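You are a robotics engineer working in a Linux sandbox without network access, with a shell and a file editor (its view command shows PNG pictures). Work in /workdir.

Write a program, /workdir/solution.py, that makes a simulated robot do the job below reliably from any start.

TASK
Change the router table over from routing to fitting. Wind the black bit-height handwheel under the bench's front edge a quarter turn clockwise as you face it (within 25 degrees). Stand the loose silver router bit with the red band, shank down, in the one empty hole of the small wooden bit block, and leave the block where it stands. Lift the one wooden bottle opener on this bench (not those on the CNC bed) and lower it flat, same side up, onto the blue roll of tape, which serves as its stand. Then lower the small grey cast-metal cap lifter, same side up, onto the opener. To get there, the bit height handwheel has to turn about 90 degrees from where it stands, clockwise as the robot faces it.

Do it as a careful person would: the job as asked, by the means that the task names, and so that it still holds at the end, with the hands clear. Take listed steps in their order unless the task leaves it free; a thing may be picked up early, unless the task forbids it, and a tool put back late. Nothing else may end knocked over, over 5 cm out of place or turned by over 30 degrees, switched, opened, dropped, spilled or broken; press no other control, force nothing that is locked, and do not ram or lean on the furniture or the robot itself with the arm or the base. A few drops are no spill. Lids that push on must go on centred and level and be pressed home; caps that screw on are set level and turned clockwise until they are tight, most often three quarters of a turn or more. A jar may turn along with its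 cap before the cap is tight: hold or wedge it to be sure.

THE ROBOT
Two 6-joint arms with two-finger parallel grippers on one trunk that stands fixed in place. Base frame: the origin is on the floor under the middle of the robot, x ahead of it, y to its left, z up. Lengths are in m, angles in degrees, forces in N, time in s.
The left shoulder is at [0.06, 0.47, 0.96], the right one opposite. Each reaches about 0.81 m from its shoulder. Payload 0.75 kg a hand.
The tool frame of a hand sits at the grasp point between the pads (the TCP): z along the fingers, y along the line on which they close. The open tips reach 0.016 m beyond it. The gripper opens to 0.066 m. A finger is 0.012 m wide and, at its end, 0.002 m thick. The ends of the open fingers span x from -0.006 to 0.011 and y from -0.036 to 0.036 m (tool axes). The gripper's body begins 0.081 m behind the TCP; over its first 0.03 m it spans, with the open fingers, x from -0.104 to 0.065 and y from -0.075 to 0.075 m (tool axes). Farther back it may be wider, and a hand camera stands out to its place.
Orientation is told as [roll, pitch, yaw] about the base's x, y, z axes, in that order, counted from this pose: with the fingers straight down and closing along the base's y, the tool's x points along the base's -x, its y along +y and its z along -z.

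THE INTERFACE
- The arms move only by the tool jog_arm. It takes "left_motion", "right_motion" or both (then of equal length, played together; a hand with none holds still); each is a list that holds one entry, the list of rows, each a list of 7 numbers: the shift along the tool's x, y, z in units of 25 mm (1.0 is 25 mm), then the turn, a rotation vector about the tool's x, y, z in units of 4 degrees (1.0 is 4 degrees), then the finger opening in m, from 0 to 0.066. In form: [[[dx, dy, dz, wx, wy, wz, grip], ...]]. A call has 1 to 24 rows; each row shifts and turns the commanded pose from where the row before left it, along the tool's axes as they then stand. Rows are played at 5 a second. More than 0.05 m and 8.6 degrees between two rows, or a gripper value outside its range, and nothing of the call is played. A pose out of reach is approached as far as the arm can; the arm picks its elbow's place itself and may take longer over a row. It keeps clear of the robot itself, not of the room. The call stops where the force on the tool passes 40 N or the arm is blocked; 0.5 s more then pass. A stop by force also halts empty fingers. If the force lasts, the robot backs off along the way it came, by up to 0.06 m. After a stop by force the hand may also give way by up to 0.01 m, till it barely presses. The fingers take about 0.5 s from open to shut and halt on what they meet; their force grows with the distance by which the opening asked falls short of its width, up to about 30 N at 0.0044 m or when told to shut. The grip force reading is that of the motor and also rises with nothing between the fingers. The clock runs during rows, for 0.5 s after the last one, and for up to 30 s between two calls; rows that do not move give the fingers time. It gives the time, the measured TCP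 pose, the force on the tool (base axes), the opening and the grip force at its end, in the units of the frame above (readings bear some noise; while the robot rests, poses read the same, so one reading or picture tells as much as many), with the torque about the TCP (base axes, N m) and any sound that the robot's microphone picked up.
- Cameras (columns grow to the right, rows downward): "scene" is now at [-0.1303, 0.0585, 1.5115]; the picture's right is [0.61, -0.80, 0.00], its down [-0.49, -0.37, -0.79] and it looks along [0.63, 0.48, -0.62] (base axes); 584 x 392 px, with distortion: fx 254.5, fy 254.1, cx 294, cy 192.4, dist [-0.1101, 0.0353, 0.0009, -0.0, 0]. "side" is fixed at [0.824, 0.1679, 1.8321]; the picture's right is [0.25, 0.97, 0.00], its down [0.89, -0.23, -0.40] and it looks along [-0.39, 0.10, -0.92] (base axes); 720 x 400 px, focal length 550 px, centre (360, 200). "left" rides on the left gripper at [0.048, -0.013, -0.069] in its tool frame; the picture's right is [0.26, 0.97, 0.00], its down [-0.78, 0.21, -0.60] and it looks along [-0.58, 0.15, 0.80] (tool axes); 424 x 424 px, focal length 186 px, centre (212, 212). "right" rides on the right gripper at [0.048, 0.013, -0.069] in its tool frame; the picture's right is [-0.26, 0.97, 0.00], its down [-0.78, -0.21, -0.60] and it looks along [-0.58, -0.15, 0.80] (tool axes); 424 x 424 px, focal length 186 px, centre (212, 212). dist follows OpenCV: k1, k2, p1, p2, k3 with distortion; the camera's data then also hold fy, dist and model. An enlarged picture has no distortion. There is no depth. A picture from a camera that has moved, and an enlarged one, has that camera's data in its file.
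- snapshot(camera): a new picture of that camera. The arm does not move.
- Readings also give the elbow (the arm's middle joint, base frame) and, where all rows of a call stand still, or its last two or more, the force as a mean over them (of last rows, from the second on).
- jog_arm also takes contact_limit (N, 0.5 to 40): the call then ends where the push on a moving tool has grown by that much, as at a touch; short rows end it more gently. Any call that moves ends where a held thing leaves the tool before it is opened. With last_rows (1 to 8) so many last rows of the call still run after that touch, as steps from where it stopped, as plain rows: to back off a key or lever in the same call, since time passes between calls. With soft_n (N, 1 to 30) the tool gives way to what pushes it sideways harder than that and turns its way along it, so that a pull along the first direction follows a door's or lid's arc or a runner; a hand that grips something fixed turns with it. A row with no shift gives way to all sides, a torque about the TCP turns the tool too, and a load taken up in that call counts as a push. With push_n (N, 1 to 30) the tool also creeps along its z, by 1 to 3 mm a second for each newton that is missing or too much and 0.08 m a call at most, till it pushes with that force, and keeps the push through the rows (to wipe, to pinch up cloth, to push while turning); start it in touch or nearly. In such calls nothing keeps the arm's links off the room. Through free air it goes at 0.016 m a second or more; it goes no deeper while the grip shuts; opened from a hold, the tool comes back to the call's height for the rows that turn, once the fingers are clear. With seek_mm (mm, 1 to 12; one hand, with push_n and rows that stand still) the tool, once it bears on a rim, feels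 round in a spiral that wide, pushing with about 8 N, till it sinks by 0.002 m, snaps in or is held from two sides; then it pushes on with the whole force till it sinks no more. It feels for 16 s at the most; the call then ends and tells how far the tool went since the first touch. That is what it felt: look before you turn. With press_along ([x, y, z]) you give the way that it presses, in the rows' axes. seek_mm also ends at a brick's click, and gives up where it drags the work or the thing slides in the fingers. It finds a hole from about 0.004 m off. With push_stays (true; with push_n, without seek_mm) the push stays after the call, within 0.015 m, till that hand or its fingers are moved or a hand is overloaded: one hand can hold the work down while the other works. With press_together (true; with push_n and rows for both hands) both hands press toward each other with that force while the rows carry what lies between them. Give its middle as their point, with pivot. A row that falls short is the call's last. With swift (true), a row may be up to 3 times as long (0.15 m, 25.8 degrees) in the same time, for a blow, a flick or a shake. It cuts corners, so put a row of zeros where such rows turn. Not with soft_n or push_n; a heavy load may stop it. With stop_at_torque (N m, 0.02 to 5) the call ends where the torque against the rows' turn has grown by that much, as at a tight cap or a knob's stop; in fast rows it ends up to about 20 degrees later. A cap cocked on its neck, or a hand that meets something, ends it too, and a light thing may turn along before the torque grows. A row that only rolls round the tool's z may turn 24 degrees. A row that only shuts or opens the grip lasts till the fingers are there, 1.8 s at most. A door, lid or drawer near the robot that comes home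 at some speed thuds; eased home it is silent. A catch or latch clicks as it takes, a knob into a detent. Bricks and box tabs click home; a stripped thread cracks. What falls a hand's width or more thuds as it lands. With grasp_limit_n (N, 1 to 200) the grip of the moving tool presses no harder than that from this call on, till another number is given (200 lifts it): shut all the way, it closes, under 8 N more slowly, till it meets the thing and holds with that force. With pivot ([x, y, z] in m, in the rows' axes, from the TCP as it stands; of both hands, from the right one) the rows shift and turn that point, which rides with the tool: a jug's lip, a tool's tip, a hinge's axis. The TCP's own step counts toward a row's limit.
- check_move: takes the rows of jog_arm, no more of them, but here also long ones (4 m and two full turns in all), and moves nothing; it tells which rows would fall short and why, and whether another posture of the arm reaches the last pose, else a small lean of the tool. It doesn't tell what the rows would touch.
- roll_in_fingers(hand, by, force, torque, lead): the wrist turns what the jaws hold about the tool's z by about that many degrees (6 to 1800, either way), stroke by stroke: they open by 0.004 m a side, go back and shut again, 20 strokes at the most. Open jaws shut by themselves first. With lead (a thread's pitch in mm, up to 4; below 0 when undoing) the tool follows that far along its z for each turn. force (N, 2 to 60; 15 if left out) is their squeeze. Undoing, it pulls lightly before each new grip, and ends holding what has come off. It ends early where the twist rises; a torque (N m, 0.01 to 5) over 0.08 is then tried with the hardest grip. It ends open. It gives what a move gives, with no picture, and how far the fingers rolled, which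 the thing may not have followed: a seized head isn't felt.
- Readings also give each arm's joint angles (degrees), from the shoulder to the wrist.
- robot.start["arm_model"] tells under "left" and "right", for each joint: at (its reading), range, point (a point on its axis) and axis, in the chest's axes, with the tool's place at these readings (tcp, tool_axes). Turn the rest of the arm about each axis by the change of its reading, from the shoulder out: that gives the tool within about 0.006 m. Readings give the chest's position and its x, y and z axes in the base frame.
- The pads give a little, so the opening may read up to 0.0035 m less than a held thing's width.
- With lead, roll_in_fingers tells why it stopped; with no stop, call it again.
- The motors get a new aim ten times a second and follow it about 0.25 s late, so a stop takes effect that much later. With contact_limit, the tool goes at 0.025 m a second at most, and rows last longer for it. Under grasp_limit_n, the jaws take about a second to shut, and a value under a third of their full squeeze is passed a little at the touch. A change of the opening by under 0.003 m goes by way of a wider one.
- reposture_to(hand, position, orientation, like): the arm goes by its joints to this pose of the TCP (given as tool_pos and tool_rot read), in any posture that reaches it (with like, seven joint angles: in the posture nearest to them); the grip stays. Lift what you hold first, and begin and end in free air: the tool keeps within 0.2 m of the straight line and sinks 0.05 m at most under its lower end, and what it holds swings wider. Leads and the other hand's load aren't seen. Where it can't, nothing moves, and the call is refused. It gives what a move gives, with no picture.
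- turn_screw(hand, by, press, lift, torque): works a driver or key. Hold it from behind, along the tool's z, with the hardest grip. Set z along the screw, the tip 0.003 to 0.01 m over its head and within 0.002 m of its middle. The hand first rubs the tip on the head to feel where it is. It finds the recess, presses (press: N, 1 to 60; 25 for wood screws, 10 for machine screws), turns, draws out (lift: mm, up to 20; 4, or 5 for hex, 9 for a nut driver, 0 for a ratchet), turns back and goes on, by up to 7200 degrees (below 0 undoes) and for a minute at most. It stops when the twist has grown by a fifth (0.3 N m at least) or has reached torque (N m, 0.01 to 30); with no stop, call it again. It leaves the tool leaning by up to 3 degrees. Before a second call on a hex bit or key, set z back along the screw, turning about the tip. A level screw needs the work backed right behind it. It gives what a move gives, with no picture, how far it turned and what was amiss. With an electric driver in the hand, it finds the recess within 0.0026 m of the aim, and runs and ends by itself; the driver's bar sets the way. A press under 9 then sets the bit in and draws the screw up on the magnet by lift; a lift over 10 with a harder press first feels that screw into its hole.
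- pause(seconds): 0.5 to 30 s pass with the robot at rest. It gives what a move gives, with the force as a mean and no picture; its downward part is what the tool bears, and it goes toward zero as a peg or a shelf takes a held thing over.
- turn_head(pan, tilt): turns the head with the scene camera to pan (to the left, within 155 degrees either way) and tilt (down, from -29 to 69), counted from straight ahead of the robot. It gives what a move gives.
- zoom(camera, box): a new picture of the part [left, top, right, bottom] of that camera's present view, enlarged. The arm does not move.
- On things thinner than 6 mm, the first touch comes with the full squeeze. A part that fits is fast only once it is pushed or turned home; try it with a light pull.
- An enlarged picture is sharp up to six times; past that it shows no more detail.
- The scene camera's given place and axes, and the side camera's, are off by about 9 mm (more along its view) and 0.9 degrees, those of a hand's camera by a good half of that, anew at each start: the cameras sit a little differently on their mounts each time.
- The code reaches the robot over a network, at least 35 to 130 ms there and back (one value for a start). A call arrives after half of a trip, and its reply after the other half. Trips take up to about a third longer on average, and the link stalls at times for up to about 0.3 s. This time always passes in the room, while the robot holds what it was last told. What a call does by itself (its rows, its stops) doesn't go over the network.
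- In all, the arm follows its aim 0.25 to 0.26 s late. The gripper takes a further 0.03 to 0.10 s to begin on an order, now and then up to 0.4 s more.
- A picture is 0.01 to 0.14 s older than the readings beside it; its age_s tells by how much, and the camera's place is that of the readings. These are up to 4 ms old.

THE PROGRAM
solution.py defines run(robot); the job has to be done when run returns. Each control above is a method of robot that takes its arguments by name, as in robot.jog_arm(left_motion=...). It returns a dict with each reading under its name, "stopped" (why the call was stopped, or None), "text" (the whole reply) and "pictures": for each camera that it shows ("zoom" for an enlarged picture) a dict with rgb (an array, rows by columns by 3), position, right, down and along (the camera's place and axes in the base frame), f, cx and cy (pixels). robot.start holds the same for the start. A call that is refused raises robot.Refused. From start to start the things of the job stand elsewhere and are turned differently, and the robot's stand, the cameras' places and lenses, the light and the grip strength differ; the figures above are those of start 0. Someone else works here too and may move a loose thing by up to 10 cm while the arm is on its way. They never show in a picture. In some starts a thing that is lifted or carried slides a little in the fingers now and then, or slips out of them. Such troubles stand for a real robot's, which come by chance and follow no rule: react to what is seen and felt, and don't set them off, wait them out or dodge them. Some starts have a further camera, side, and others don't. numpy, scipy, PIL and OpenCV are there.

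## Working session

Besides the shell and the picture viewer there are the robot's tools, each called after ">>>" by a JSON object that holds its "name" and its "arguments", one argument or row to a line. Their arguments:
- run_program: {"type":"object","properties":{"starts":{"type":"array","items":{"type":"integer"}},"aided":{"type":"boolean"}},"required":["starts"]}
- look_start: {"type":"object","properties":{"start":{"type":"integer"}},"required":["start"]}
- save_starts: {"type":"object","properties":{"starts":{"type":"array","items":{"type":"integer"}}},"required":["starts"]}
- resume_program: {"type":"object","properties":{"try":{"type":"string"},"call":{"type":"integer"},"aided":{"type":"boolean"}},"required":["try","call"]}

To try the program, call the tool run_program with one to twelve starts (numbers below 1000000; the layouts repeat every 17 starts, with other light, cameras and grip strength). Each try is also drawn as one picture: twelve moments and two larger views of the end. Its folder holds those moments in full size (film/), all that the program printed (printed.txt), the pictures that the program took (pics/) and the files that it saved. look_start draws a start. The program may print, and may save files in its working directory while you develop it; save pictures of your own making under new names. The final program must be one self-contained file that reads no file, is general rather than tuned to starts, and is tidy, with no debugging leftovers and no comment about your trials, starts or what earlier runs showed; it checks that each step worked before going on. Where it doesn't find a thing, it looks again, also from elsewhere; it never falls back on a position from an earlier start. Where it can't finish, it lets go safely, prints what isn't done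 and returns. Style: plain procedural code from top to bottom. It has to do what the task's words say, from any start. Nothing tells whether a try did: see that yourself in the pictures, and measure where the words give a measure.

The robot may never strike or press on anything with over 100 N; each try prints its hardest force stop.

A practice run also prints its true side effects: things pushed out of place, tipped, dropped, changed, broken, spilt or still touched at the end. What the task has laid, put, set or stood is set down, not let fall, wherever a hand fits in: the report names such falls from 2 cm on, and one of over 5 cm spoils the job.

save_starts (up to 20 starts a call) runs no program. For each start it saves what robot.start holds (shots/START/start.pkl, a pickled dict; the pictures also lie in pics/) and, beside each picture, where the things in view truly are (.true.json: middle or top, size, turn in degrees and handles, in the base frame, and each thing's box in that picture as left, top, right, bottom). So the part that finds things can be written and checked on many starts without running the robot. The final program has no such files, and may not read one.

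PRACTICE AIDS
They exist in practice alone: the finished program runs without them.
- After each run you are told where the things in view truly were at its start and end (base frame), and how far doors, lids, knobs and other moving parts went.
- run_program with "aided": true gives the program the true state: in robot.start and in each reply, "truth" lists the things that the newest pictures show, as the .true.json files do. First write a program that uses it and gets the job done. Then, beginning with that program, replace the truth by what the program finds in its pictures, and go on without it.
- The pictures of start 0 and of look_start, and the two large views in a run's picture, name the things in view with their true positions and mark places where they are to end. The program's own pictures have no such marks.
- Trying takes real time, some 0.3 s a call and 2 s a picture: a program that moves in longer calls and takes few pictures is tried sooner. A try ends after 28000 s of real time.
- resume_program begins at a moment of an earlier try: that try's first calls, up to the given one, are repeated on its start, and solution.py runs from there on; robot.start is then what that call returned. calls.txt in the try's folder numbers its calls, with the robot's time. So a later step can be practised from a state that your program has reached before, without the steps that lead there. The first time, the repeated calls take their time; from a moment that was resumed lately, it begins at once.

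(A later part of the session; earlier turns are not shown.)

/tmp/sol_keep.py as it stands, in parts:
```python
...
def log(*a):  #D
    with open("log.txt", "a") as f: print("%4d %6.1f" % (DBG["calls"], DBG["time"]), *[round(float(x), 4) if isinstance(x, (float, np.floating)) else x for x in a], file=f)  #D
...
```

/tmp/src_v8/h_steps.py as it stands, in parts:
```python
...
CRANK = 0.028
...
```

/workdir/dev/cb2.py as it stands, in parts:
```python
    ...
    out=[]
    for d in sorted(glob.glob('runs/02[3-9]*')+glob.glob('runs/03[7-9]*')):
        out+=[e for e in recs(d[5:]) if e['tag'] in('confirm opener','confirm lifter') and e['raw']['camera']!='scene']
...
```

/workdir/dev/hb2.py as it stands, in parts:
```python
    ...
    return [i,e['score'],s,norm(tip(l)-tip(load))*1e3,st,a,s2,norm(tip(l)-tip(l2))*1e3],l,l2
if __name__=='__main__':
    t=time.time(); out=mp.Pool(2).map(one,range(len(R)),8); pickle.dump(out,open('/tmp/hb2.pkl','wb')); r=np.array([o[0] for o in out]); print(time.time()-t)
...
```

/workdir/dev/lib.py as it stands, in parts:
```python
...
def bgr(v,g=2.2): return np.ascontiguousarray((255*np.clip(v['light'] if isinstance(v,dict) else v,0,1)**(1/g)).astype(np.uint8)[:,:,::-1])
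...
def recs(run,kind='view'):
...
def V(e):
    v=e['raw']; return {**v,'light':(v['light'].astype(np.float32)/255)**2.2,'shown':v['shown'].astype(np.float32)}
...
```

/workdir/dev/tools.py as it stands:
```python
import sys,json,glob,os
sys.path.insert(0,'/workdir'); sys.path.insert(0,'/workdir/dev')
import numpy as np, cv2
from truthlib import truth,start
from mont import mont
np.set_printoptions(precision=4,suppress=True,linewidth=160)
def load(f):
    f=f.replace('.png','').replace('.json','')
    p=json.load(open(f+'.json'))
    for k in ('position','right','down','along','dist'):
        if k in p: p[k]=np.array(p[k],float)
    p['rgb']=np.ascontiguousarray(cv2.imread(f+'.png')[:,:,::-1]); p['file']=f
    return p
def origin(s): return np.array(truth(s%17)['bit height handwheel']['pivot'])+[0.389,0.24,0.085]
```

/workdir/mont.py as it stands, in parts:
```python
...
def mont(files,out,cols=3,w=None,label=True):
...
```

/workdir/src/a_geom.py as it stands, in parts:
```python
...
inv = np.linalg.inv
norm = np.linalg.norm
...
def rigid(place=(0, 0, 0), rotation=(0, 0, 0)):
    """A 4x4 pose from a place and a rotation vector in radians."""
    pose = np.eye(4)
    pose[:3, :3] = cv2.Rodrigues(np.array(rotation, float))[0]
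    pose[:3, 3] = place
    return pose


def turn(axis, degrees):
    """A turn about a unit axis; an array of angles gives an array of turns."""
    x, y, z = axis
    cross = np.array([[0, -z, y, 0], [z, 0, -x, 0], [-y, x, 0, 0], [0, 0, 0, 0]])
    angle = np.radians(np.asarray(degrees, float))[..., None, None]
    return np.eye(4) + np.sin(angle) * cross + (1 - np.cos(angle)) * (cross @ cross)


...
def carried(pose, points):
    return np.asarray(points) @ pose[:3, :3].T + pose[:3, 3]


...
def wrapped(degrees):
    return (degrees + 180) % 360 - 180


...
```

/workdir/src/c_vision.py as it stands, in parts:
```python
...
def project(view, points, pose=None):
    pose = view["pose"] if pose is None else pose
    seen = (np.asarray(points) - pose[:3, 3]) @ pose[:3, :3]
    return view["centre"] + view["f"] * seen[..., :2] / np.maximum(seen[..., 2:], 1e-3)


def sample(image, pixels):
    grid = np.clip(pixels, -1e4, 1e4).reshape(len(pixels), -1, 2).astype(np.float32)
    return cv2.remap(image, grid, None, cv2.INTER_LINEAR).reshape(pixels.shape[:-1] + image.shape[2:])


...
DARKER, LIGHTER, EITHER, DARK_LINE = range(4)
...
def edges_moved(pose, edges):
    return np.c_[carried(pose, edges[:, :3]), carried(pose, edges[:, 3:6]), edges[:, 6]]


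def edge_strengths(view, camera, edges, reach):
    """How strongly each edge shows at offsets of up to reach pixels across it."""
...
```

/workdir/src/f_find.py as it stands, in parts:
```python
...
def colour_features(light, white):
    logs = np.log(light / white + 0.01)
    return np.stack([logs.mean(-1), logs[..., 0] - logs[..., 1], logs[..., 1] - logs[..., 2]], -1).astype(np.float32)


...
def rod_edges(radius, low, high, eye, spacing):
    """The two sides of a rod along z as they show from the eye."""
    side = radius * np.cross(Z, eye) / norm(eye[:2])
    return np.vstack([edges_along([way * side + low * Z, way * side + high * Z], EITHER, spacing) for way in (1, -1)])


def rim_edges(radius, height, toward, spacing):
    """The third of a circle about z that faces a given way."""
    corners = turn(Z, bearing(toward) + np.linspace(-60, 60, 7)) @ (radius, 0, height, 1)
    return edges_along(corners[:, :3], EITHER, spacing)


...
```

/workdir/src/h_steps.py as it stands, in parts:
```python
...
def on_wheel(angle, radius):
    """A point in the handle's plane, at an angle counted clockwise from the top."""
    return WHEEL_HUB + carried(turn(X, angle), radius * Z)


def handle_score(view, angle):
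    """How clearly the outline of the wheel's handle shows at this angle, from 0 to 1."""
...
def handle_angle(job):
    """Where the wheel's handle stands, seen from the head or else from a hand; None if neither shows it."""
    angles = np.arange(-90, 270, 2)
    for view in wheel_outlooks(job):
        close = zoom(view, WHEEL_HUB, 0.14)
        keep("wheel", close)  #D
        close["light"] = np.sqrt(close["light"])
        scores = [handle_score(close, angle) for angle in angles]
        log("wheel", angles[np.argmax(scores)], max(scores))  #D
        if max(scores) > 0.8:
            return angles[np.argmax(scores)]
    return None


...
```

```bash
cd /workdir; grep -n "mount" runs/037_start3409/log.txt; cat > dev/wv.py <<'E'
from lib import *
if not os.path.exists('/tmp/wv.pkl'):
    out=[]
    for d in sorted(glob.glob('runs/02[3-9]*')+glob.glob('runs/03*')):
        out+=[e for e in recs(d[5:]) if e['tag']=='wheel']
    pickle.dump(out,open('/tmp/wv.pkl','wb'))
ims=[]; angles=np.arange(-90,270,2); rows=[]
for e in pickle.load(open('/tmp/wv.pkl','rb')):
    v=V(e); v['light']=np.sqrt(v['light']); s=np.array([handle_score(v,a) for a in angles]); a=angles[s.argmax()]; alt=s[abs(wrapped(angles-a))>15]; aa=angles[abs(wrapped(angles-a))>15][alt.argmax()]
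    rows.append((s.max(),alt.max()))
    im=bgr(v); h,w=im.shape[:2]; im=cv2.resize(im[:,w//2-h//2:w//2+h//2],(400,400))
    cv2.putText(im,e['run']+' %d %.2f | %d %.2f'%(a,s.max(),aa,alt.max()),(5,15),0,0.5,(0,255,255),1); ims.append((s.max(),im))
r=np.array(rows); print(len(r),np.percentile(r,[0,1,5,50,95,99,100],axis=0),np.sort(r[:,0]-r[:,1])[:10])
ims.sort(key=lambda a:a[0]); mont([i for _,i in ims[:8]],'v/a.png',4,400)
E
OMP_NUM_THREADS=1 python3 dev/wv.py
```

```text
21:  26   28.3   mounting right 0.5017 [0.0063 0.0029 0.004  0.0091 0.0019 0.0085]
22:  26   28.3   mounting right 0.5017 [0.0063 0.0029 0.004  0.0091 0.0019 0.0085]
23:  26   28.3 mount right 0.6
24:  31   35.5   mounting right 0.7559 [0.0066 0.0028 0.0037 0.0077 0.0015 0.0077]
25:  31   35.5   mounting right 0.7559 [0.0066 0.0028 0.0037 0.0077 0.0015 0.0077]
26:  31   35.5 mount right 0.7559
155 [[0.8004 0.294 ]
 [0.8028 0.3358]
 [0.8812 0.3532]
 [0.9949 0.6299]
 [1.     0.8521]
 [1.     0.9023]
 [1.     0.9056]] [0.0944 0.0972 0.098  0.1081 0.112  0.1134 0.116  0.1189 0.1243 0.1257]
```

View /workdir/v/a.png

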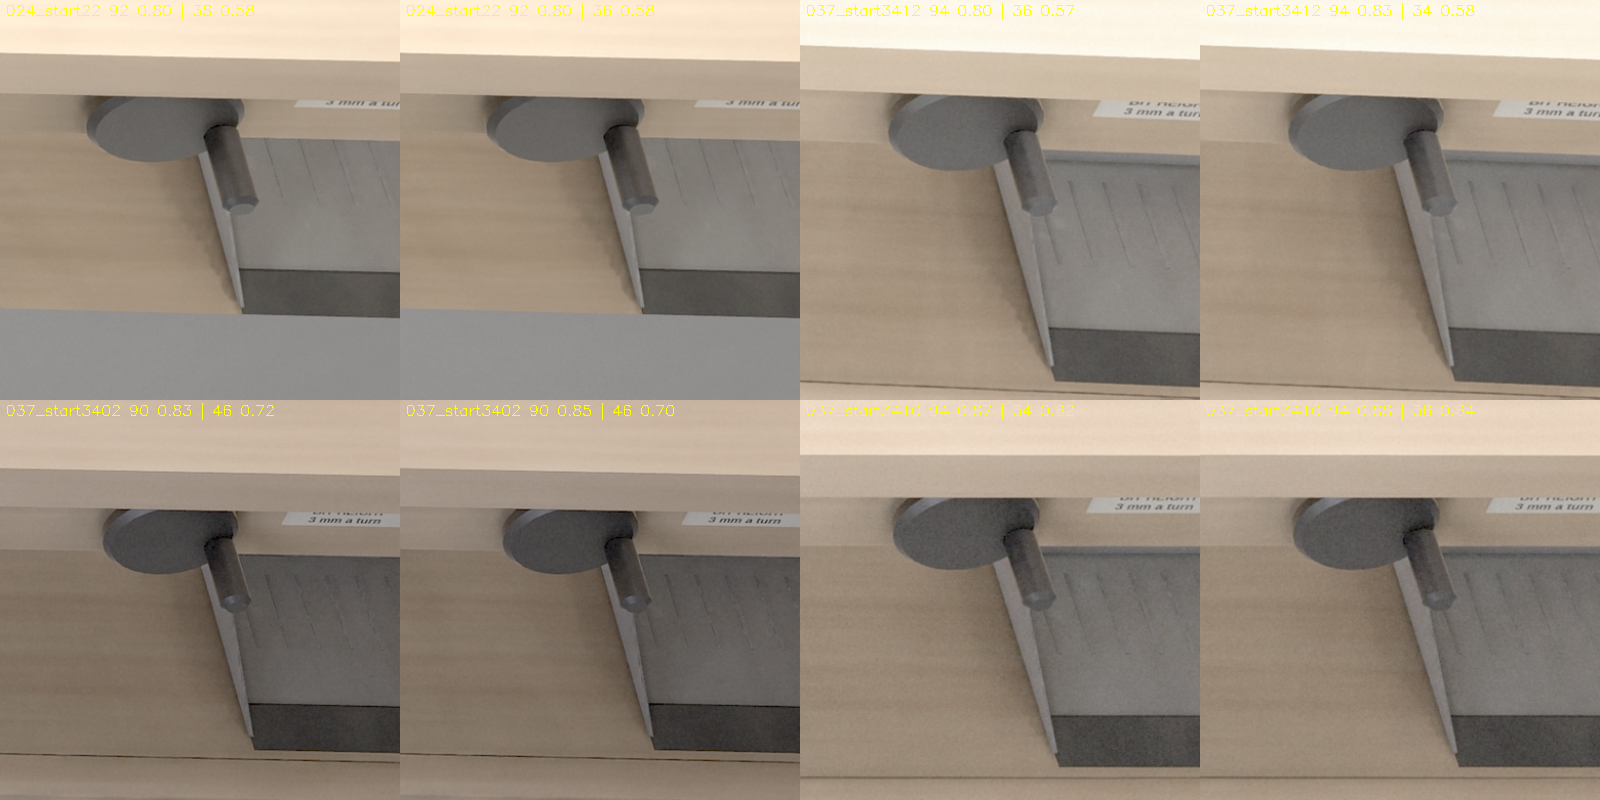

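```bash
cd /workdir; cat > dev/wv2.py <<'E'
from lib import *
R=pickle.load(open('/tmp/wv.pkl','rb')); angles=np.arange(-90,270,2)
def raw(view,angle):
    handle = rigid(on_wheel(angle, CRANK)) @ turn(Y, -90)
    eye = carried(inv(handle), view["pose"][:3, 3])
    edges = np.vstack([rod_edges(0.0085, -0.016, 0.004, eye, 0.0015), rim_edges(0.006, 0.0077, eye * np.sign(0.0077 - eye[2]), 0.0005)])
    _, offsets, strength = edge_strengths(view, view["pose"], edges_moved(handle, edges), 6)
    inside=carried(handle,np.outer(np.linspace(-.014,.004,8),Z)[:,None]+np.outer(np.linspace(-.006,.006,5),np.cross(Z,eye)/norm(eye[:2])))
    c=colour_features(sample(view['light'],project(view,inside))**2,view['white'])
    return np.nan_to_num(strength),offsets * norm(eye) / view["f"],c
D=[]
for e in R:
    v=V(e); v['light']=np.sqrt(v['light']); a=[raw(v,a) for a in angles]; D.append([np.array([x[k] for x in a]) for k in range(3)])
print(D[0][0].shape)
for sat in (.04,.06,.08,.12):
  for sig in (.001,.0015):
    for mode in ('mean','min','prod'):
        rows=[]
        for st,off,c in D:
            q=(np.minimum(st/sat,1)*np.exp(-(off[:,None]/sig)**2)).max(2); q0=(np.minimum(st/.08,1)*np.exp(-(off[:,None]/.0015)**2)).max(2).mean(1)
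            g=np.array([q[:,:13].mean(1),q[:,13:26].mean(1),q[:,26:].mean(1)]); s=dict(mean=q.mean(1),min=g.min(0),prod=g.prod(0))[mode]
            a=angles[q0.argmax()]; near=abs(wrapped(angles-a))<=15; rows.append((s[near].max(),s[~near].max(),angles[~near][s[~near].argmax()],a))
        r=np.array(rows); k=np.argsort(-r[:,1]/r[:,0])[:3]; print(sat,sig,mode,'true min %.2f alt max %.2f ratio %.2f'%(r[:,0].min(),r[:,1].max(),(r[:,1]/r[:,0]).max()),r[k,2:].tolist())
E
OMP_NUM_THREADS=1 python3 dev/wv2.py
```

```text
(180, 50, 25)
0.04 0.001 mean true min 0.95 alt max 0.99 ratio 0.99 [[64.0, 86.0], [66.0, 88.0], [74.0, 96.0]]
0.04 0.001 min true min 0.91 alt max 0.98 ratio 0.98 [[66.0, 88.0], [64.0, 86.0], [52.0, 88.0]]
0.04 0.001 prod true min 0.89 alt max 0.97 ratio 0.97 [[64.0, 86.0], [66.0, 88.0], [74.0, 96.0]]
0.04 0.0015 mean true min 0.96 alt max 0.99 ratio 0.99 [[64.0, 86.0], [66.0, 88.0], [52.0, 88.0]]
0.04 0.0015 min true min 0.91 alt max 0.99 ratio 0.99 [[66.0, 88.0], [64.0, 86.0], [52.0, 88.0]]
0.04 0.0015 prod true min 0.91 alt max 0.98 ratio 0.98 [[64.0, 86.0], [66.0, 88.0], [74.0, 96.0]]
0.06 0.001 mean true min 0.89 alt max 0.94 ratio 0.94 [[64.0, 86.0], [74.0, 96.0], [74.0, 96.0]]
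0.06 0.001 min true min 0.80 alt max 0.88 ratio 0.88 [[64.0, 86.0], [66.0, 88.0], [74.0, 96.0]]
0.06 0.001 prod true min 0.76 alt max 0.87 ratio 0.87 [[64.0, 86.0], [74.0, 96.0], [74.0, 96.0]]
0.06 0.0015 mean true min 0.90 alt max 0.96 ratio 0.96 [[64.0, 86.0], [52.0, 88.0], [46.0, 88.0]]
0.06 0.0015 min true min 0.81 alt max 0.92 ratio 0.92 [[64.0, 86.0], [66.0, 88.0], [52.0, 88.0]]
0.06 0.0015 prod true min 0.79 alt max 0.91 ratio 0.91 [[64.0, 86.0], [46.0, 88.0], [74.0, 96.0]]
0.08 0.001 mean true min 0.78 alt max 0.89 ratio 0.89 [[64.0, 86.0], [46.0, 88.0], [74.0, 96.0]]
0.08 0.001 min true min 0.60 alt max 0.77 ratio 0.84 [[46.0, 94.0], [48.0, 90.0], [46.0, 92.0]]
0.08 0.001 prod true min 0.53 alt max 0.76 ratio 0.76 [[64.0, 86.0], [46.0, 88.0], [46.0, 88.0]]
0.08 0.0015 mean true min 0.80 alt max 0.91 ratio 0.91 [[64.0, 86.0], [46.0, 88.0], [46.0, 88.0]]
0.08 0.0015 min true min 0.61 alt max 0.81 ratio 0.92 [[48.0, 90.0], [46.0, 94.0], [48.0, 90.0]]
0.08 0.0015 prod true min 0.58 alt max 0.80 ratio 0.80 [[64.0, 86.0], [46.0, 88.0], [46.0, 88.0]]
0.12 0.001 mean true min 0.61 alt max 0.81 ratio 0.83 [[46.0, 88.0], [46.0, 88.0], [36.0, 92.0]]
0.12 0.001 min true min 0.40 alt max 0.66 ratio 0.79 [[46.0, 92.0], [46.0, 94.0], [48.0, 90.0]]
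0.12 0.001 prod true min 0.24 alt max 0.60 ratio 0.64 [[46.0, 88.0], [46.0, 88.0], [50.0, 92.0]]
0.12 0.0015 mean true min 0.62 alt max 0.84 ratio 0.86 [[46.0, 88.0], [46.0, 88.0], [44.0, 90.0]]
0.12 0.0015 min true min 0.40 alt max 0.71 ratio 0.99 [[48.0, 90.0], [48.0, 90.0], [46.0, 92.0]]
0.12 0.0015 prod true min 0.26 alt max 0.68 ratio 0.69 [[46.0, 88.0], [46.0, 88.0], [44.0, 92.0]]
```

```bash
cd /workdir; python3 - <<'E'
s=open('dev/wv2.py').read()
s=s[:s.index('for sat in')]+'''
T=[];A=[]
for st,off,c in D:
    q0=(np.minimum(st/.08,1)*np.exp(-(off[:,None]/.0015)**2)).max(2).mean(1); a=q0.argmax(); far=abs(wrapped(angles-angles[a]))>15; b=np.flatnonzero(far)[q0[far].argmax()]
    f=lambda c:[c[...,0].mean(),np.percentile(c[...,0],90),(c[...,1]+c[...,2]).mean(),np.percentile(c[...,1]+c[...,2],90)]
    T.append(f(c[a])); A.append(f(c[b])+[q0[b]])
T=np.array(T);A=np.array(A); k=A[:,4]>.6
print(np.percentile(T,[0,5,50,95,100],axis=0).round(2)); print(np.percentile(A[k],[0,5,50,95,100],axis=0).round(2)); print(np.percentile((A[:,:4]-T)[k],[0,5,50,95,100],axis=0).round(2))
for sat in (.05,.06,.08):
  for w in (.1,.2,.3):
    rows=[]
    for st,off,c in D:
        q=(np.minimum(st/sat,1)*np.exp(-(off[:,None]/.0015)**2)).max(2).mean(1); q0=(np.minimum(st/.08,1)*np.exp(-(off[:,None]/.0015)**2)).max(2).mean(1)
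        L=c[...,0].mean((1,2)); s=q-w*(L-L.min())
        a=angles[q0.argmax()]; near=abs(wrapped(angles-a))<=15; rows.append((s[near].max(),s[~near].max(),angles[~near][s[~near].argmax()],a,wrapped(angles[s.argmax()]-a)))
    r=np.array(rows); k=np.argsort(r[:,0]-r[:,1])[:3]; print(sat,w,'true min %.2f alt max %.2f margin %.2f'%(r[:,0].min(),r[:,1].max(),(r[:,0]-r[:,1]).min()),r[k,2:4].tolist(),r[:,4].min(),r[:,4].max())
'''
open('dev/wv3.py','w').write(s)
E
OMP_NUM_THREADS=1 python3 dev/wv3.py
```

```text
(180, 50, 25)
[[-4.44 -4.34  0.01  0.08]
 [-4.3  -4.15  0.05  0.14]
 [-3.75 -3.26  0.14  0.27]
 [-3.02 -2.05  0.26  0.44]
 [-2.72 -1.55  0.35  0.6 ]]
[[-4.56 -4.53  0.03  0.07  0.61]
 [-4.49 -4.42  0.06  0.17  0.63]
 [-4.1  -3.88  0.2   0.3   0.76]
 [-3.49 -2.92  0.33  0.53  0.88]
 [-2.43 -1.96  0.76  0.9   0.91]]
[[-0.48 -1.08 -0.07 -0.09]
 [-0.32 -0.62 -0.02 -0.04]
 [-0.19 -0.29  0.03  0.01]
 [-0.07 -0.05  0.09  0.08]
 [ 0.5   0.21  0.74  0.64]]
0.05 0.1 true min 0.90 alt max 0.97 margin 0.01 [[64.0, 86.0], [52.0, 88.0], [66.0, 88.0]] -2.0 4.0
0.05 0.2 true min 0.83 alt max 0.96 margin -0.01 [[52.0, 88.0], [64.0, 86.0], [66.0, 88.0]] -36.0 4.0
0.05 0.3 true min 0.74 alt max 0.96 margin -0.03 [[52.0, 88.0], [64.0, 86.0], [66.0, 88.0]] -36.0 4.0
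0.06 0.1 true min 0.88 alt max 0.95 margin 0.03 [[64.0, 86.0], [52.0, 88.0], [74.0, 96.0]] -2.0 4.0
0.06 0.2 true min 0.82 alt max 0.94 margin 0.02 [[52.0, 88.0], [64.0, 86.0], [74.0, 96.0]] -2.0 4.0
0.06 0.3 true min 0.74 alt max 0.94 margin -0.00 [[52.0, 88.0], [64.0, 86.0], [74.0, 96.0]] -36.0 4.0
0.08 0.1 true min 0.77 alt max 0.90 margin 0.08 [[64.0, 86.0], [46.0, 88.0], [46.0, 88.0]] -2.0 4.0
0.08 0.2 true min 0.73 alt max 0.90 margin 0.07 [[64.0, 86.0], [46.0, 88.0], [46.0, 88.0]] -2.0 4.0
0.08 0.3 true min 0.70 alt max 0.90 margin 0.05 [[64.0, 86.0], [52.0, 88.0], [46.0, 88.0]] -2.0 4.0
```

```bash
cd /workdir; cat > dev/wv4.py <<'E'
from lib import *
import multiprocessing as mp
cv2.setNumThreads(0)
R=pickle.load(open('/tmp/wv.pkl','rb')); angles=np.arange(-90,270,2)
def raw(view,angle,kind):
    handle = rigid(on_wheel(angle, CRANK)) @ turn(Y, -90)
    eye = carried(inv(handle), view["pose"][:3, 3])
    rim=rim_edges(0.006, 0.0077, eye * np.sign(0.0077 - eye[2]), 0.0005); rim[:,6]=kind
    edges = np.vstack([rod_edges(0.0085, -0.016, 0.004, eye, 0.0015), rim])
    _, offsets, strength = edge_strengths(view, view["pose"], edges_moved(handle, edges), 6)
    return np.nan_to_num(strength),offsets * norm(eye) / view["f"]
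def one(e):
    out={}; v=V(e); L=v['light']; v['light']=np.sqrt(L); out['a']=angles[np.argmax([handle_score(v,a) for a in angles])]
    for blur in (0,1.2):
        v['light']=np.sqrt(cv2.GaussianBlur(L,(0,0),blur) if blur else L)
        for kind in (EITHER,DARKER,LIGHTER):
            a=[raw(v,a,kind) for a in angles]; out[blur,kind]=[np.array([x[k] for x in a]).astype(np.float16) for k in range(2)]
    return out
if __name__=='__main__':
  D=mp.Pool(2).map(one,R)
  for key in list(D[0])[1:]:
   for sat in (.03,.05,.08):
    rows=[]
    for d in D:
        st,off=[x.astype(np.float32) for x in d[key]]; s=(np.minimum(st/sat,1)*np.exp(-(off[:,None]/.0015)**2)).max(2).mean(1); a=d['a']
        near=abs(wrapped(angles-a))<=15; rows.append((s[near].max(),s[~near].max(),angles[~near][s[~near].argmax()],a,wrapped(angles[s.argmax()]-a)))
    r=np.array(rows); k=np.argsort(r[:,0]-r[:,1])[:3]; print(key,sat,'true min %.2f alt max %.2f margin %.2f'%(r[:,0].min(),r[:,1].max(),(r[:,0]-r[:,1]).min()),r[k,2:4].tolist(),r[:,4].min(),r[:,4].max())
  print([(e['run'],e['raw']['camera']) for e in R if e['raw']['camera']!='scene'])
E
OMP_NUM_THREADS=1 python3 dev/wv4.py
```

```text
(0, 2) 0.03 true min 0.97 alt max 1.00 margin 0.00 [[66.0, 88.0], [64.0, 86.0], [74.0, 96.0]] -22.0 2.0
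(0, 2) 0.05 true min 0.94 alt max 0.98 margin 0.02 [[64.0, 86.0], [52.0, 88.0], [66.0, 88.0]] -4.0 2.0
(0, 2) 0.08 true min 0.80 alt max 0.91 margin 0.09 [[64.0, 86.0], [46.0, 88.0], [46.0, 88.0]] 0.0 0.0
(0, 0) 0.03 true min 0.77 alt max 0.97 margin 0.03 [[54.0, 88.0], [54.0, 88.0], [66.0, 100.0]] -4.0 2.0
(0, 0) 0.05 true min 0.75 alt max 0.93 margin 0.07 [[52.0, 88.0], [54.0, 88.0], [66.0, 100.0]] -4.0 2.0
(0, 0) 0.08 true min 0.72 alt max 0.85 margin 0.11 [[46.0, 90.0], [46.0, 90.0], [54.0, 88.0]] -2.0 2.0
(0, 1) 0.03 true min 0.54 alt max 1.00 margin -0.38 [[52.0, 92.0], [52.0, 92.0], [74.0, 96.0]] -102.0 172.0
(0, 1) 0.05 true min 0.52 alt max 0.97 margin -0.36 [[50.0, 92.0], [50.0, 92.0], [74.0, 96.0]] -104.0 170.0
(0, 1) 0.08 true min 0.50 alt max 0.90 margin -0.31 [[46.0, 88.0], [74.0, 96.0], [46.0, 88.0]] -98.0 172.0
(1.2, 2) 0.03 true min 0.95 alt max 0.99 margin 0.01 [[64.0, 86.0], [66.0, 88.0], [74.0, 96.0]] -6.0 2.0
(1.2, 2) 0.05 true min 0.79 alt max 0.92 margin 0.02 [[48.0, 90.0], [48.0, 90.0], [46.0, 88.0]] -6.0 6.0
(1.2, 2) 0.08 true min 0.58 alt max 0.82 margin 0.04 [[46.0, 90.0], [46.0, 90.0], [46.0, 86.0]] -4.0 4.0
(1.2, 0) 0.03 true min 0.74 alt max 0.96 margin 0.03 [[50.0, 90.0], [54.0, 88.0], [54.0, 88.0]] -6.0 2.0
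(1.2, 0) 0.05 true min 0.70 alt max 0.88 margin 0.01 [[48.0, 90.0], [46.0, 90.0], [52.0, 86.0]] -6.0 6.0
(1.2, 0) 0.08 true min 0.50 alt max 0.79 margin 0.03 [[48.0, 90.0], [46.0, 90.0], [120.0, 0.0]] -4.0 2.0
(1.2, 1) 0.03 true min 0.51 alt max 0.99 margin -0.40 [[46.0, 88.0], [46.0, 88.0], [52.0, 92.0]] -104.0 170.0
(1.2, 1) 0.05 true min 0.45 alt max 0.92 margin -0.37 [[46.0, 88.0], [46.0, 88.0], [44.0, 86.0]] -104.0 28.0
(1.2, 1) 0.08 true min 0.33 alt max 0.82 margin -0.29 [[46.0, 88.0], [46.0, 88.0], [74.0, 96.0]] -96.0 120.0
[]
```

```bash
cd /workdir; sed -i 's/if max(scores) > 0.8:/if max(scores) > 0.72:/' src/h_steps.py; cat > dev/e30.py <<'E'
_wo = wheel_outlooks
def wheel_outlooks(job):
    it=_wo(job); next(it); yield from it
STEPS = {k:v for k,v in list(STEPS.items())[:1]}
E
cat build.sh; ./build.sh dev/e30.py
```

```text
#!/bin/bash
# build.sh [experiment.py]  -> debug build;  build.sh final -> clean build
cd /workdir
if [ "$1" = final ]; then cat src/*.py | grep -v '#D$' > solution.py
else cat src/*.py dev/debug.py $1 > solution.py; fi
python3 -m py_compile solution.py && wc -l solution.py
1814 solution.py
```

>>> {"name": "run_program", "arguments": {
  "starts": [3412,3402,3409],
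  "aided": true
}}

```text
start 3412: the program ran to its end; ended at 106 s after 60 calls; force stops 0; side effects: none; picture: runs/038_start3412/film.png
truly, at the start (base frame, m): bit height handwheel middle [0.425, -0.31, 0.749], turned to -0.0 degrees (shut 0.0, open 360.0); straight bit middle [0.522, -0.007, 0.834], turned 90.0 degrees; fourth bit hole top [0.57, -0.126, 0.838], turned 0.0 degrees; rounded bottle opener middle [0.5, 0.26, 0.839], turned -90.0 degrees; masking tape middle [0.641, 0.195, 0.842], turned -90.0 degrees; cast cap lifter middle [0.613, 0.052, 0.841], turned -3.0 degrees; v-groove bit middle [0.57, -0.078, 0.869], turned 0.0 degrees; ball-nose bit middle [0.57, -0.102, 0.871], turned 0.0 degrees; end mill middle [0.57, -0.054, 0.871], turned 0.0 degrees; bit block middle [0.57, -0.09, 0.845], turned -90.0 degrees
truly, at the end (base frame, m): bit height handwheel middle [0.425, -0.314, 0.745], turned to 96.1 degrees (shut 0.0, open 360.0); straight bit middle [0.522, -0.007, 0.834], turned 90.0 degrees; fourth bit hole top [0.57, -0.126, 0.838], turned 0.0 degrees; rounded bottle opener middle [0.5, 0.26, 0.839], turned -90.0 degrees; masking tape middle [0.641, 0.195, 0.842], turned -90.0 degrees; cast cap lifter middle [0.613, 0.052, 0.841], turned -3.0 degrees
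truly, parts that move: bit height handwheel turns from 0 (shut) to 360 (open) degrees: -0 at the start, -0 to 96.1 on the way, 96.1 at the end; infeed featherboard knob turns from 0 (shut) to 180 (open) degrees: 0 at the start, 0 to 0 on the way, 0 at the end; round-over bit turns from 0 (shut) to 360 (open) degrees: 0 at the start, 0 to 0 on the way, 0 at the end; infeed featherboard slides from 0 (shut) to 22 (open) mm: 0 at the start, 0 to 0 on the way, 0 at the end; router switch turns from 0 (shut) to 30 (open) degrees: -0 at the start, -0 to -0 on the way, -0 at the end; sander switch slides from 0 (shut) to 14 (open) mm: 0 at the start, 0 to 0 on the way, 0 at the end
The job is done.

start 3402: the program ran to its end; ended at 118 s after 64 calls; force stops 0; side effects: none; picture: runs/038_start3402/film.png
truly, at the start (base frame, m): bit height handwheel middle [0.425, -0.31, 0.749], turned to -0.0 degrees (shut 0.0, open 360.0); straight bit middle [0.522, -0.008, 0.834], turned 90.0 degrees; fourth bit hole top [0.57, -0.126, 0.838], turned 0.0 degrees; rounded bottle opener middle [0.486, 0.281, 0.839], turned 85.0 degrees; masking tape middle [0.641, 0.19, 0.842], turned 3.0 degrees; cast cap lifter middle [0.517, 0.082, 0.841], turned 169.0 degrees; ball-nose bit middle [0.57, -0.102, 0.871], turned 0.0 degrees; v-groove bit middle [0.57, -0.078, 0.869], turned 0.0 degrees; end mill middle [0.57, -0.054, 0.871], turned 0.0 degrees; bit block middle [0.57, -0.09, 0.845], turned -90.0 degrees
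truly, at the end (base frame, m): bit height handwheel middle [0.425, -0.314, 0.745], turned to 89.1 degrees (shut 0.0, open 360.0); straight bit middle [0.522, -0.008, 0.834], turned 90.0 degrees; fourth bit hole top [0.57, -0.126, 0.838], turned 0.0 degrees; rounded bottle opener middle [0.486, 0.281, 0.839], turned 85.0 degrees; masking tape middle [0.641, 0.19, 0.842], turned 3.0 degrees; cast cap lifter middle [0.517, 0.082, 0.841], turned 169.0 degrees
truly, parts that move: bit height handwheel turns from 0 (shut) to 360 (open) degrees: -0 at the start, -0 to 89.1 on the way, 89.1 at the end; infeed featherboard knob turns from 0 (shut) to 180 (open) degrees: 0 at the start, 0 to 0 on the way, 0 at the end; round-over bit turns from 0 (shut) to 360 (open) degrees: 0 at the start, 0 to 0 on the way, 0 at the end; infeed featherboard slides from 0 (shut) to 22 (open) mm: 0 at the start, 0 to 0 on the way, 0 at the end; router switch turns from 0 (shut) to 30 (open) degrees: -0 at the start, -0 to -0 on the way, -0 at the end
The job is done.

start 3409: the program ran to its end; ended at 100 s after 60 calls; force stops 0; side effects: none; picture: runs/038_start3409/film.png
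truly, at the start (base frame, m): bit height handwheel middle [0.525, -0.81, 0.749], turned to -0.0 degrees (shut 0.0, open 360.0); straight bit middle [0.622, -0.507, 0.834], turned 90.0 degrees; fourth bit hole top [0.67, -0.626, 0.838], turned 0.0 degrees; rounded bottle opener middle [0.671, -0.15, 0.839], turned 2.0 degrees; masking tape middle [0.62, -0.303, 0.842], turned 6.0 degrees; cast cap lifter middle [0.734, -0.433, 0.841], turned 103.0 degrees; end mill middle [0.67, -0.554, 0.871], turned 0.0 degrees; v-groove bit middle [0.67, -0.578, 0.869], turned 0.0 degrees; ball-nose bit middle [0.67, -0.602, 0.871], turned 0.0 degrees
truly, at the end (base frame, m): bit height handwheel middle [0.525, -0.814, 0.745], turned to 89.7 degrees (shut 0.0, open 360.0); straight bit middle [0.622, -0.507, 0.834], turned 90.0 degrees; fourth bit hole top [0.67, -0.626, 0.838], turned 0.0 degrees; rounded bottle opener middle [0.671, -0.15, 0.839], turned 2.0 degrees; masking tape middle [0.62, -0.303, 0.842], turned 6.0 degrees; cast cap lifter middle [0.734, -0.433, 0.841], turned 103.0 degrees
truly, parts that move: bit height handwheel turns from 0 (shut) to 360 (open) degrees: -0 at the start, -0 to 89.7 on the way, 89.7 at the end; guide bearing turns from 0 (shut) to 360 (open) degrees: 0 at the start, 0 to 0 on the way, 0 at the end; round-over bit turns from 0 (shut) to 360 (open) degrees: 0 at the start, 0 to 0 on the way, 0 at the end; outfeed featherboard knob turns from 0 (shut) to 180 (open) degrees: 0 at the start, 0 to 0 on the way, 0 at the end; outfeed featherboard slides from 0 (shut) to 22 (open) mm: 0 at the start, 0 to 0 on the way, 0 at the end; router fence slides from 0 (shut) to 113 (open) mm: 0 at the start, 0 to 0 on the way, 0 at the end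; infeed featherboard knob turns from 0 (shut) to 180 (open) degrees: 0 at the start, 0 to 0 on the way, 0 at the end
The job is done.
```

```bash
cd /workdir; grep " wheel" runs/038*/log.txt; grep -v "match \(tape\|block\|lifter\)\|candidate\|TEXT\|  look" runs/037_start3400/log.txt | sed -n '/PLAN opener/,$p' | cut -c1-170 | head -90
```

```text
runs/038_start3402/log.txt:  39   59.8 wheel -2 0.9646
runs/038_start3402/log.txt:  39   59.8 plan wheel 0.8833 (np.int64(1), array([-20, -20,   0]))
runs/038_start3402/log.txt:  55   96.9 wheel 92 0.9867
runs/038_start3402/log.txt:  62  111.2 wheel 90 0.97
runs/038_start3409/log.txt:  39   48.2 wheel -2 0.9902
runs/038_start3409/log.txt:  39   48.2 plan wheel 0.95 (np.int64(1), array([-10, -15, 180]))
runs/038_start3409/log.txt:  54   85.1 wheel 92 0.9995
runs/038_start3409/log.txt:  59   95.4 wheel 92 0.9994
runs/038_start3412/log.txt:  35   46.2 wheel 0 0.9587
runs/038_start3412/log.txt:  35   46.2 plan wheel 0.8833 (np.int64(1), array([-20, -20,   0]))
runs/038_start3412/log.txt:  51   83.9 wheel 98 0.9905
runs/038_start3412/log.txt:  58   98.7 wheel 96 0.9987
 280  347.7 PLAN opener place 0.3344 left (0, -28, 4, 0) [-0.1841  0.2645  0.025 ] -60 [0.49 0.71 1.  ]
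 282  358.8   legs 3 43.9848 [ 0.1901  0.3666 -1.0758  0.7301  0.4168  0.0979] [-13.8, -8.3, -4.7]
 283  363.4   legs 3 43.9579 [ 0.312   0.1538 -0.4264  0.6046  0.2823  0.2856] [-20.8, -15.0, -3.3]
 283  363.4   move left [-0.3395  0.4322  0.0663] miss [-2.7915  3.7824 -1.5673] [-0.1559  0.3295 -0.3018]
 286  364.5   match opener 0.76 1.0 [-0.07    0.0343  0.    ] [0.     0.     0.2027]
 287  368.6   legs 2 41.3705 [ 0.3331  0.6057 -1.482   0.7136  0.774   0.5391] [-17.3, -12.6, -3.1]
 287  368.6   move left [-0.3264  0.4293  0.0443] miss [-4.2904  3.3682 -2.5525] [-0.1559  0.3295 -0.3018]
 288  371.4   legs 2 41.3705 [ 0.0251 -0.4504  0.0809  0.3006  0.2027 -0.0031] [9.6, 7.9, 0.9]
 288  371.4   move left [-0.3264  0.4293  0.0443] miss [-0.4299  1.0973 -4.4348] [ 0.0107  0.6323 -1.    ]
 289  373.2   move left [-0.3264  0.4293  0.0443] miss [-0.0182  0.5942  1.1558] [ 0.0232  0.4072 -0.9595]
 290  375.7   move left [-0.3264  0.4293  0.0213] miss [-0.3399  0.4825  1.7708] [ 0.0232  0.4072 -0.9595]
 291  378.5   legs 2 43.5415 [ 0.1244  0.2942 -0.1033  0.0295 -0.1727  0.036 ] [-2.8, -3.3, 0.5]
 291  378.5   move left [-0.3264  0.4293  0.0213] miss [-0.9455  0.888   2.3838] [ 0.0402  0.6358 -1.    ]
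 292  380.3   move left [-0.3264  0.4293  0.0213] miss [-0.843   0.7902  0.2891] [ 0.1024  0.7829 -1.    ]
 293  381.7 gripped opener 0.0535 31.5
 294  384.2   move left [-0.3265  0.4296  0.0483] miss [-0.8933  1.0024 -4.0314] [ 0.1024  0.7829 -1.    ]
 296  385.4   match opener 0.94 1.0 [-5.812   2.3953  0.5983] [ 0.3639 -0.1145 -2.2788]
 296  385.4 lifted opener 0.0535 0.673
 297  389.8   legs 3 40.5202 [ 0.1239 -0.1776  0.4082  0.3895 -0.4507  0.0724] [-3.6, -1.2, -1.7]
 299  390.9   match opener 0.63 0.84 [0.5793 1.5762 4.3581] [-1.6697  3.1266  0.3632]
 299  390.9   match opener 0.57 0.82 [ 4.1472 -4.2983  6.2311] [-3.0754  3.5918  1.2214]
 299  390.9   match opener 0.62 0.84 [-0.3886 -0.2936 -0.2525] [-1.1009  2.9758 -0.691 ]
 299  390.9   match opener 0.52 0.79 [-0.0014 -3.0186  3.5066] [-3.7666  3.044   0.5167]
 299  390.9   match opener 0.51 0.83 [ 3.1512 -2.8015 -3.1926] [-3.1817  3.0072  0.4666]
 299  390.9   match opener 0.94 1.0 [3.7178 0.1065 1.8876] [-2.4032 -0.9377  1.154 ]
 299  390.9   sag 0.0426 0.0434 0.0502 [-0.3187  0.218   0.0049]
 301  392.5   match opener 0.94 1.0 [ 0.1897 -0.2531 -0.1561] [-0.0054  0.0472  0.0733]
 303  403.6   legs 6 28.6783 [-0.0245 -0.1112 -0.8158  0.5344  0.2895  0.4768] [18.8, 14.9, 0.3]
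 303  403.6   move left [-0.3256  0.4329  0.0304] miss [-2.176  -0.2477 -5.653 ] [ 0.1024  0.7829 -1.    ]
 304  405.4   move left [-0.3256  0.4329  0.0304] miss [-2.0805  0.2523 -2.9559] [ 0.0901  0.7273 -1.    ]
 305  408.3   legs 2 28.6783 [-0.0355  0.0692 -0.7911  0.3162  0.0578 -0.0206] [15.4, 11.6, -0.7]
 305  408.3   move left [-0.3256  0.4329  0.0304] miss [-2.0854 -0.9359 -3.2453] [ 0.1149  0.8276 -1.    ]
 306  411.1   legs 2 28.6783 [ 0.0736 -0.8234  1.1089 -0.2326 -0.9381 -0.5351] [-19.7, -15.1, -3.5]
 306  411.1   move left [-0.3256  0.4329  0.0304] miss [-1.1471 -0.2047 -1.7388] [ 0.0971  0.8623 -1.    ]
 307  414.8 STOP [ -37.3365   64.3865   29.8302   32.2452  104.4223 -121.8506] 0.0102 ["left joints allow a turn about the tool's z of: [50.0, -290.0]", 'stops so far: 1,
 307  414.8   legs 4 27.5693 [ 0.0115  0.6535 -0.0978 -0.0583 -0.7751 -0.1209] [2.6, 2.4, -0.8]
 308  417.3   move left [-0.3256  0.4329  0.0204] miss [ 2.2877  0.656  10.0249] [ 0.0971  0.8623 -1.    ]
 310  424.0   legs 3 24.9839 [-0.0213 -0.2123  2.6939 -1.0152 -1.3381 -1.1062] [-9.2, -6.8, -1.4]
 310  424.0   move left [-0.3236  0.4337  0.0561] miss [ 2.8745 -0.4139 12.2973] [ 0.0971  0.8623 -1.    ]
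 311  429.3   legs 4 22.2901 [-0.0621  0.6889  0.7064 -0.534  -0.4959 -0.3908] [-17.8, -14.2, -1.2]
 311  429.3   move left [-0.3236  0.4337  0.0561] miss [ 1.7405 -0.8384 10.8095] [0.0864 0.7561 0.3469]
 316  453.1   legs 11 24.2775 [ 0.8996  0.134   0.9131 -1.4311 -0.5635  0.5374] [2.2, 3.3, 0.7]
 319  453.9   match opener 0.96 1.0 [2.3992 0.5045 0.    ] [ 0.      0.     -0.0574]
 321  453.9 things {'tape': (-0.1841, 0.2645, 0.0, 0), 'opener': (-0.3199, 0.3367, 0.0, -88), 'block': (-0.2551, -0.0197, 0.0, -90), 'lifter': (-0.2912, 0.1265, 0.0, 103)
 323  453.9   match opener 0.96 1.0 [0.017  0.0019 0.    ] [ 0.      0.     -0.0076]
 325  453.9 things {'tape': (-0.1841, 0.2645, 0.0, 1), 'opener': (-0.3199, 0.3367, 0.0, -88), 'block': (-0.2551, -0.0197, 0.0, -90), 'lifter': (-0.2913, 0.1264, 0.0, 103)
 325  453.9 PLAN opener place -0.0941 left (0, -28, 4, 0) [-0.1841  0.2645  0.025 ] -58 [0.31 0.71 1.  ]
 328  465.4   move left [-0.3401  0.437   0.0663] miss [ 1.0703  0.8176 -0.5522] [0. 0. 0.]
 331  466.5   match opener 0.74 1.0 [ 0.3908 -0.5213  0.    ] [ 0.      0.     -0.0837]
 333  473.8   legs 4 38.3924 [-0.0594  0.181   0.0894  0.3473 -0.0104 -0.2047] [1.0, 1.4, 0.6]
 333  473.8   move left [-0.3231  0.4358  0.0443] miss [0.0365 0.6709 1.607 ] [0. 0. 0.]
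 334  476.2   move left [-0.3231  0.4358  0.0213] miss [0.8237 0.5617 0.4347] [0. 0. 0.]
 335  477.6 gripped opener 0.0502 32.4
 336  480.2   move left [-0.322   0.4354  0.0481] miss [ 0.3735  1.7073 -1.8554] [0. 0. 0.]
 338  481.3   match opener 0.94 1.0 [ 0.0521  3.9537 -1.2148] [ 1.3798 -0.202  -0.3341]
 338  481.3 lifted opener 0.0502 1.8834
 339  484.8   legs 2 34.0499 [ 0.0359 -0.004   0.2799  0.6355  0.2335 -0.037 ] [4.8, 3.0, -0.8]
 341  485.9   match opener 0.93 1.0 [ 0.0899  0.0396 -0.0643] [ 0.0603 -0.1132  0.0291]
 341  485.9   sag 0.0006 0.0066 0.0502 [-0.3056  0.218   0.0415]
 342  489.2   legs 2 33.7812 [-0.006   0.0111  0.0354  0.7118  0.1304  0.0661] [-23.1, -15.4, -7.2]
 344  490.3   match opener 0.93 1.0 [ 0.0433  0.0338 -0.1656] [ 0.0923 -0.0851  0.0132]
 344  490.3   sag 0.0011 0.007 0.0502 [-0.2749  0.2079  0.0413]
 345  493.4 STOP [ -31.8147   55.5268   34.0407   27.0575   96.0069 -109.7268] 0.0096 ["left joints allow a turn about the tool's z of: [60.0, -280.0]", 'stops so far: 2,
 345  493.4   legs 5 33.7522 [ 0.2701  0.0454  2.4023  0.8143 -2.4025  1.1844] [-9.1, -6.2, -3.9]
 346  497.0 STOP [ -30.538    54.652    33.1344   27.222    94.3941 -105.8718] 0.0065 ["left joints allow a turn about the tool's z of: [70.0, -280.0]", 'stops so far: 3,
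 346  497.0   legs 3 33.8919 [ 0.0067  1.0499  2.7789  0.7518 -1.933   0.1023] [-17.2, -10.9, -5.6]
 347  502.1   legs 3 33.1344 [ 0.0123  1.0728 -0.0399  0.1425  0.3756  0.3087] [-19.9, -11.1, -7.7]
 349  503.2   match opener 0.93 1.0 [-0.1066 -0.0011 -0.0471] [ 0.1277 -0.2726 -0.0987]
 349  503.2   sag 0.0014 0.0077 0.0502 [-0.2088  0.1887  0.0532]
 350  507.2 STOP [-27.5199  52.0474  35.8571  27.5237  88.6368 -97.9867] 0.0186 ["left joints allow a turn about the tool's z of: [70.0, -270.0]", 'stops so far: 4, the h
 350  507.2   legs 3 35.9049 [-0.0779  1.8148  3.6344  0.6856 -3.1944  0.052 ] [-28.9, -14.5, -8.2]
 351  508.4 STOP [-27.5354  51.2405  36.3812  27.1766  88.2623 -98.3756] 0.0284 ["left joints allow a turn about the tool's z of: [70.0, -270.0]", 'stops so far: 5, the h
 351  508.4   legs 7 35.8571 [-0.137   1.2421  5.457   0.4632 -4.9421 -3.1099] [-28.7, -14.7, -8.0]
 352  512.8   legs 3 36.3812 [ 0.0163  0.7846  0.5339  0.1739 -0.2851 -0.0348] [-23.1, -11.4, -7.6]
 354  513.9   match opener 0.94 1.0 [ 0.1249  0.0264 -0.2347] [0.0212 0.1823 0.0755]
 354  513.9   sag 0.0009 0.0077 0.0502 [-0.1789  0.1797  0.0528]
 356  521.6   legs 5 39.0484 [-0.0107  1.1822 -0.2718 -0.1906  0.2444  0.2637] [-22.9, -14.1, -7.0]
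 358  522.7   match opener 0.95 1.0 [-0.0264  0.0553 -0.16  ] [ 0.1051 -0.0233 -0.0084]
 358  522.7   sag 0.001 0.0082 0.0502 [-0.2102  0.1878  0.0522]
 359  527.6   legs 3 36.3839 [ 0.0418  1.2333  0.0935 -0.1184  0.0021  0.1768] [-25.4, -17.9, -7.2]
 361  528.7   match opener 0.92 1.0 [-0.0937  0.1046  0.0321] [0.0409 0.0583 0.0071]
 361  528.7   sag 0.0013 0.0083 0.0502 [-0.243   0.1978  0.0556]
 362  533.4   legs 3 36.1922 [-0.1018  0.685   0.2024 -0.121   0.1051 -0.2837] [-3.8, -2.9, -4.2]
 364  534.5   match opener 0.92 1.0 [ 0.0921 -0.0525 -0.1526] [0.0277 0.0147 0.0267]
 364  534.5   sag 0.0014 0.0084 0.0502 [-0.2745  0.2041  0.0499]
 365  538.1   legs 2 36.2406 [-0.0391  0.8989 -0.2512 -0.1282  0.3782 -0.067 ] [10.7, 7.5, -0.9]
 367  539.2   match opener 0.95 1.0 [-0.0554 -0.0005 -0.021 ] [ 0.0165  0.0421 -0.0219]
 367  539.2   sag 0.0016 0.0085 0.0502 [-0.3108  0.2126  0.0495]
 368  543.4   legs 3 36.4073 [-0.0734  0.613   0.6422 -0.1669 -0.0306 -0.1412] [8.4, 6.6, -0.5]
 370  544.6   match opener 0.93 1.0 [ 0.0394  0.0232 -0.0999] [0.0512 0.0791 0.0298]
```

```bash
cd /workdir; cat > dev/ow.py <<'E'
import glob,re
rows=[]
for f in sorted(glob.glob('runs/02[79]*/log.txt')+glob.glob('runs/03[0-9]*/log.txt')+glob.glob('runs/0[4-9]*/log.txt')):
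    cur=None
    for l in open(f):
        t=l.split()
        if 'PLAN' in l: plan=l[l.index('PLAN'):].split('[')[0]; cur=None
        if 'gripped opener' in l and 'place' in plan: cur=[float(t[4]),float(t[5]),f[5:-8],plan,0,0]; rows.append(cur)
        if ' sag ' in l and cur: cur[4]=max(cur[4],float(t[4])); cur[5]=float(t[5])
rows.sort(reverse=True)
for r in rows:
    if r[0]>.0508 or r[4]>.012: print(r)
print(len(rows))
E
python3 dev/ow.py
```

```text
[0.0556, 28.7, '035_start11', 'PLAN opener place 0.425 left (0, -32, 0, 0) ', 0, 0]
[0.0551, 30.0, '035_start0', 'PLAN opener place -0.0917 left (0, -28, 0, 0) ', 0, 0]
[0.0546, 28.4, '035_start6', 'PLAN opener place 0.272 left (0, -28, 0, 0) ', 0, 0]
[0.0544, 30.1, '035_start0', 'PLAN opener place 0.2209 left (0, -28, 0, 0) ', 0, 0]
[0.0543, 33.1, '035_start30', 'PLAN opener place 0.4014 left (0, -32, -4, 0) ', 0.0147, 0.0]
[0.0541, 32.6, '035_start4', 'PLAN opener place 0.4082 left (0, -32, 0, 0) ', 0, 0]
[0.0535, 31.5, '037_start3400', 'PLAN opener place 0.3344 left (0, -28, 4, 0) ', 0.0434, 0.0502]
[0.0525, 28.8, '035_start6', 'PLAN opener place 0.4833 left (0, -32, -4, 0) ', 0, 0]
[0.0518, 28.0, '034_start0', 'PLAN opener place 0.6083 left (0, -32, -4, 0) ', 0, 0]
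[0.0517, 24.8, '035_start15', 'PLAN opener place 0.3833 left (0, -32, -4, 0) ', 0.0113, 0.0]
[0.0517, 23.3, '034_start9', 'PLAN opener place 0.4867 right (0, -28, 0, 0) ', 0.0199, 0.0498]
[0.051, 28.8, '035_start6', 'PLAN opener place -0.4727 left (0, -28, -4, 0) ', 0, 0]
[0.0507, 28.9, '035_start0', 'PLAN opener place -0.3667 left (0, -32, 4, 0) ', 0.0358, 0.05]
[0.0504, 33.2, '037_start3410', 'PLAN opener place 0.1852 left (0, -28, -4, 0) ', 0.0187, 0.0498]
[0.0504, 25.1, '035_start15', 'PLAN opener place 0.4668 left (0, -32, 0, 0) ', 0.0421, 0.051]
[0.0503, 32.9, '035_start4', 'PLAN opener place 0.1582 left (0, -32, 0, 0) ', 0.0469, 0.0507]
[0.0503, 30.0, '034_start0', 'PLAN opener place 0.7168 left (0, -32, 0, 0) ', 0.016, 0.0]
[0.0502, 28.6, '033_start6', 'PLAN opener place 0.4868 left (0, -32, 0, 0) ', 0.0372, 0.0509]
[0.0502, 25.0, '034_start15', 'PLAN opener place 0.4668 left (0, -32, 0, 0) ', 0.0403, 0.0508]
[0.0501, 33.0, '033_start30', 'PLAN opener place 0.1951 left (0, -32, 0, 0) ', 0.0166, 0.0498]
[0.0501, 29.1, '035_start6', 'PLAN opener place 0.05 left (0, -32, 0, 0) ', 0.0445, 0.0507]
[0.0501, 28.7, '034_start6', 'PLAN opener place -4.9383 left (0, -28, 0, 0) ', 0.0355, 0.0506]
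[0.0501, 28.6, '035_start6', 'PLAN opener place -0.7259 left (0, -28, -4, 0) ', 0.022, 0.0498]
[0.05, 32.5, '033_start4', 'PLAN opener place 0.295 left (0, -32, 0, 0) ', 0.0377, 0.051]
[0.05, 30.4, '034_start0', 'PLAN opener place 0.45 left (0, -32, 0, 0) ', 0.0401, 0.0507]
[0.05, 30.2, '035_start0', 'PLAN opener place 0.1367 left (0, -28, 0, 0) ', 0.0341, 0.0503]
[0.05, 30.1, '035_start0', 'PLAN opener place -1.3429 left (0, -28, 4, 0) ', 0.0164, 0.05]
[0.05, 23.3, '034_start9', 'PLAN opener place 0.6485 right (0, -28, 0, 0) ', 0.0455, 0.0507]
[0.0499, 33.3, '033_start30', 'PLAN opener place 0.3934 left (0, -30, 0, 0) ', 0.0421, 0.0503]
[0.0499, 32.7, '033_start30', 'PLAN opener place 0.1368 left (0, -28, 0, 0) ', 0.0125, 0.0499]
[0.0499, 32.6, '035_start30', 'PLAN opener place 0.2933 left (0, -34, 0, 0) ', 0.0121, 0.0499]
[0.0498, 26.8, '033_start13', 'PLAN opener place 0.1574 left (0, -28, 0, 0) ', 0.0263, 0.0502]
[0.0496, 30.0, '035_start0', 'PLAN opener place -1.0419 left (0, -28, 4, 0) ', 0.0313, 0.0496]
83
```

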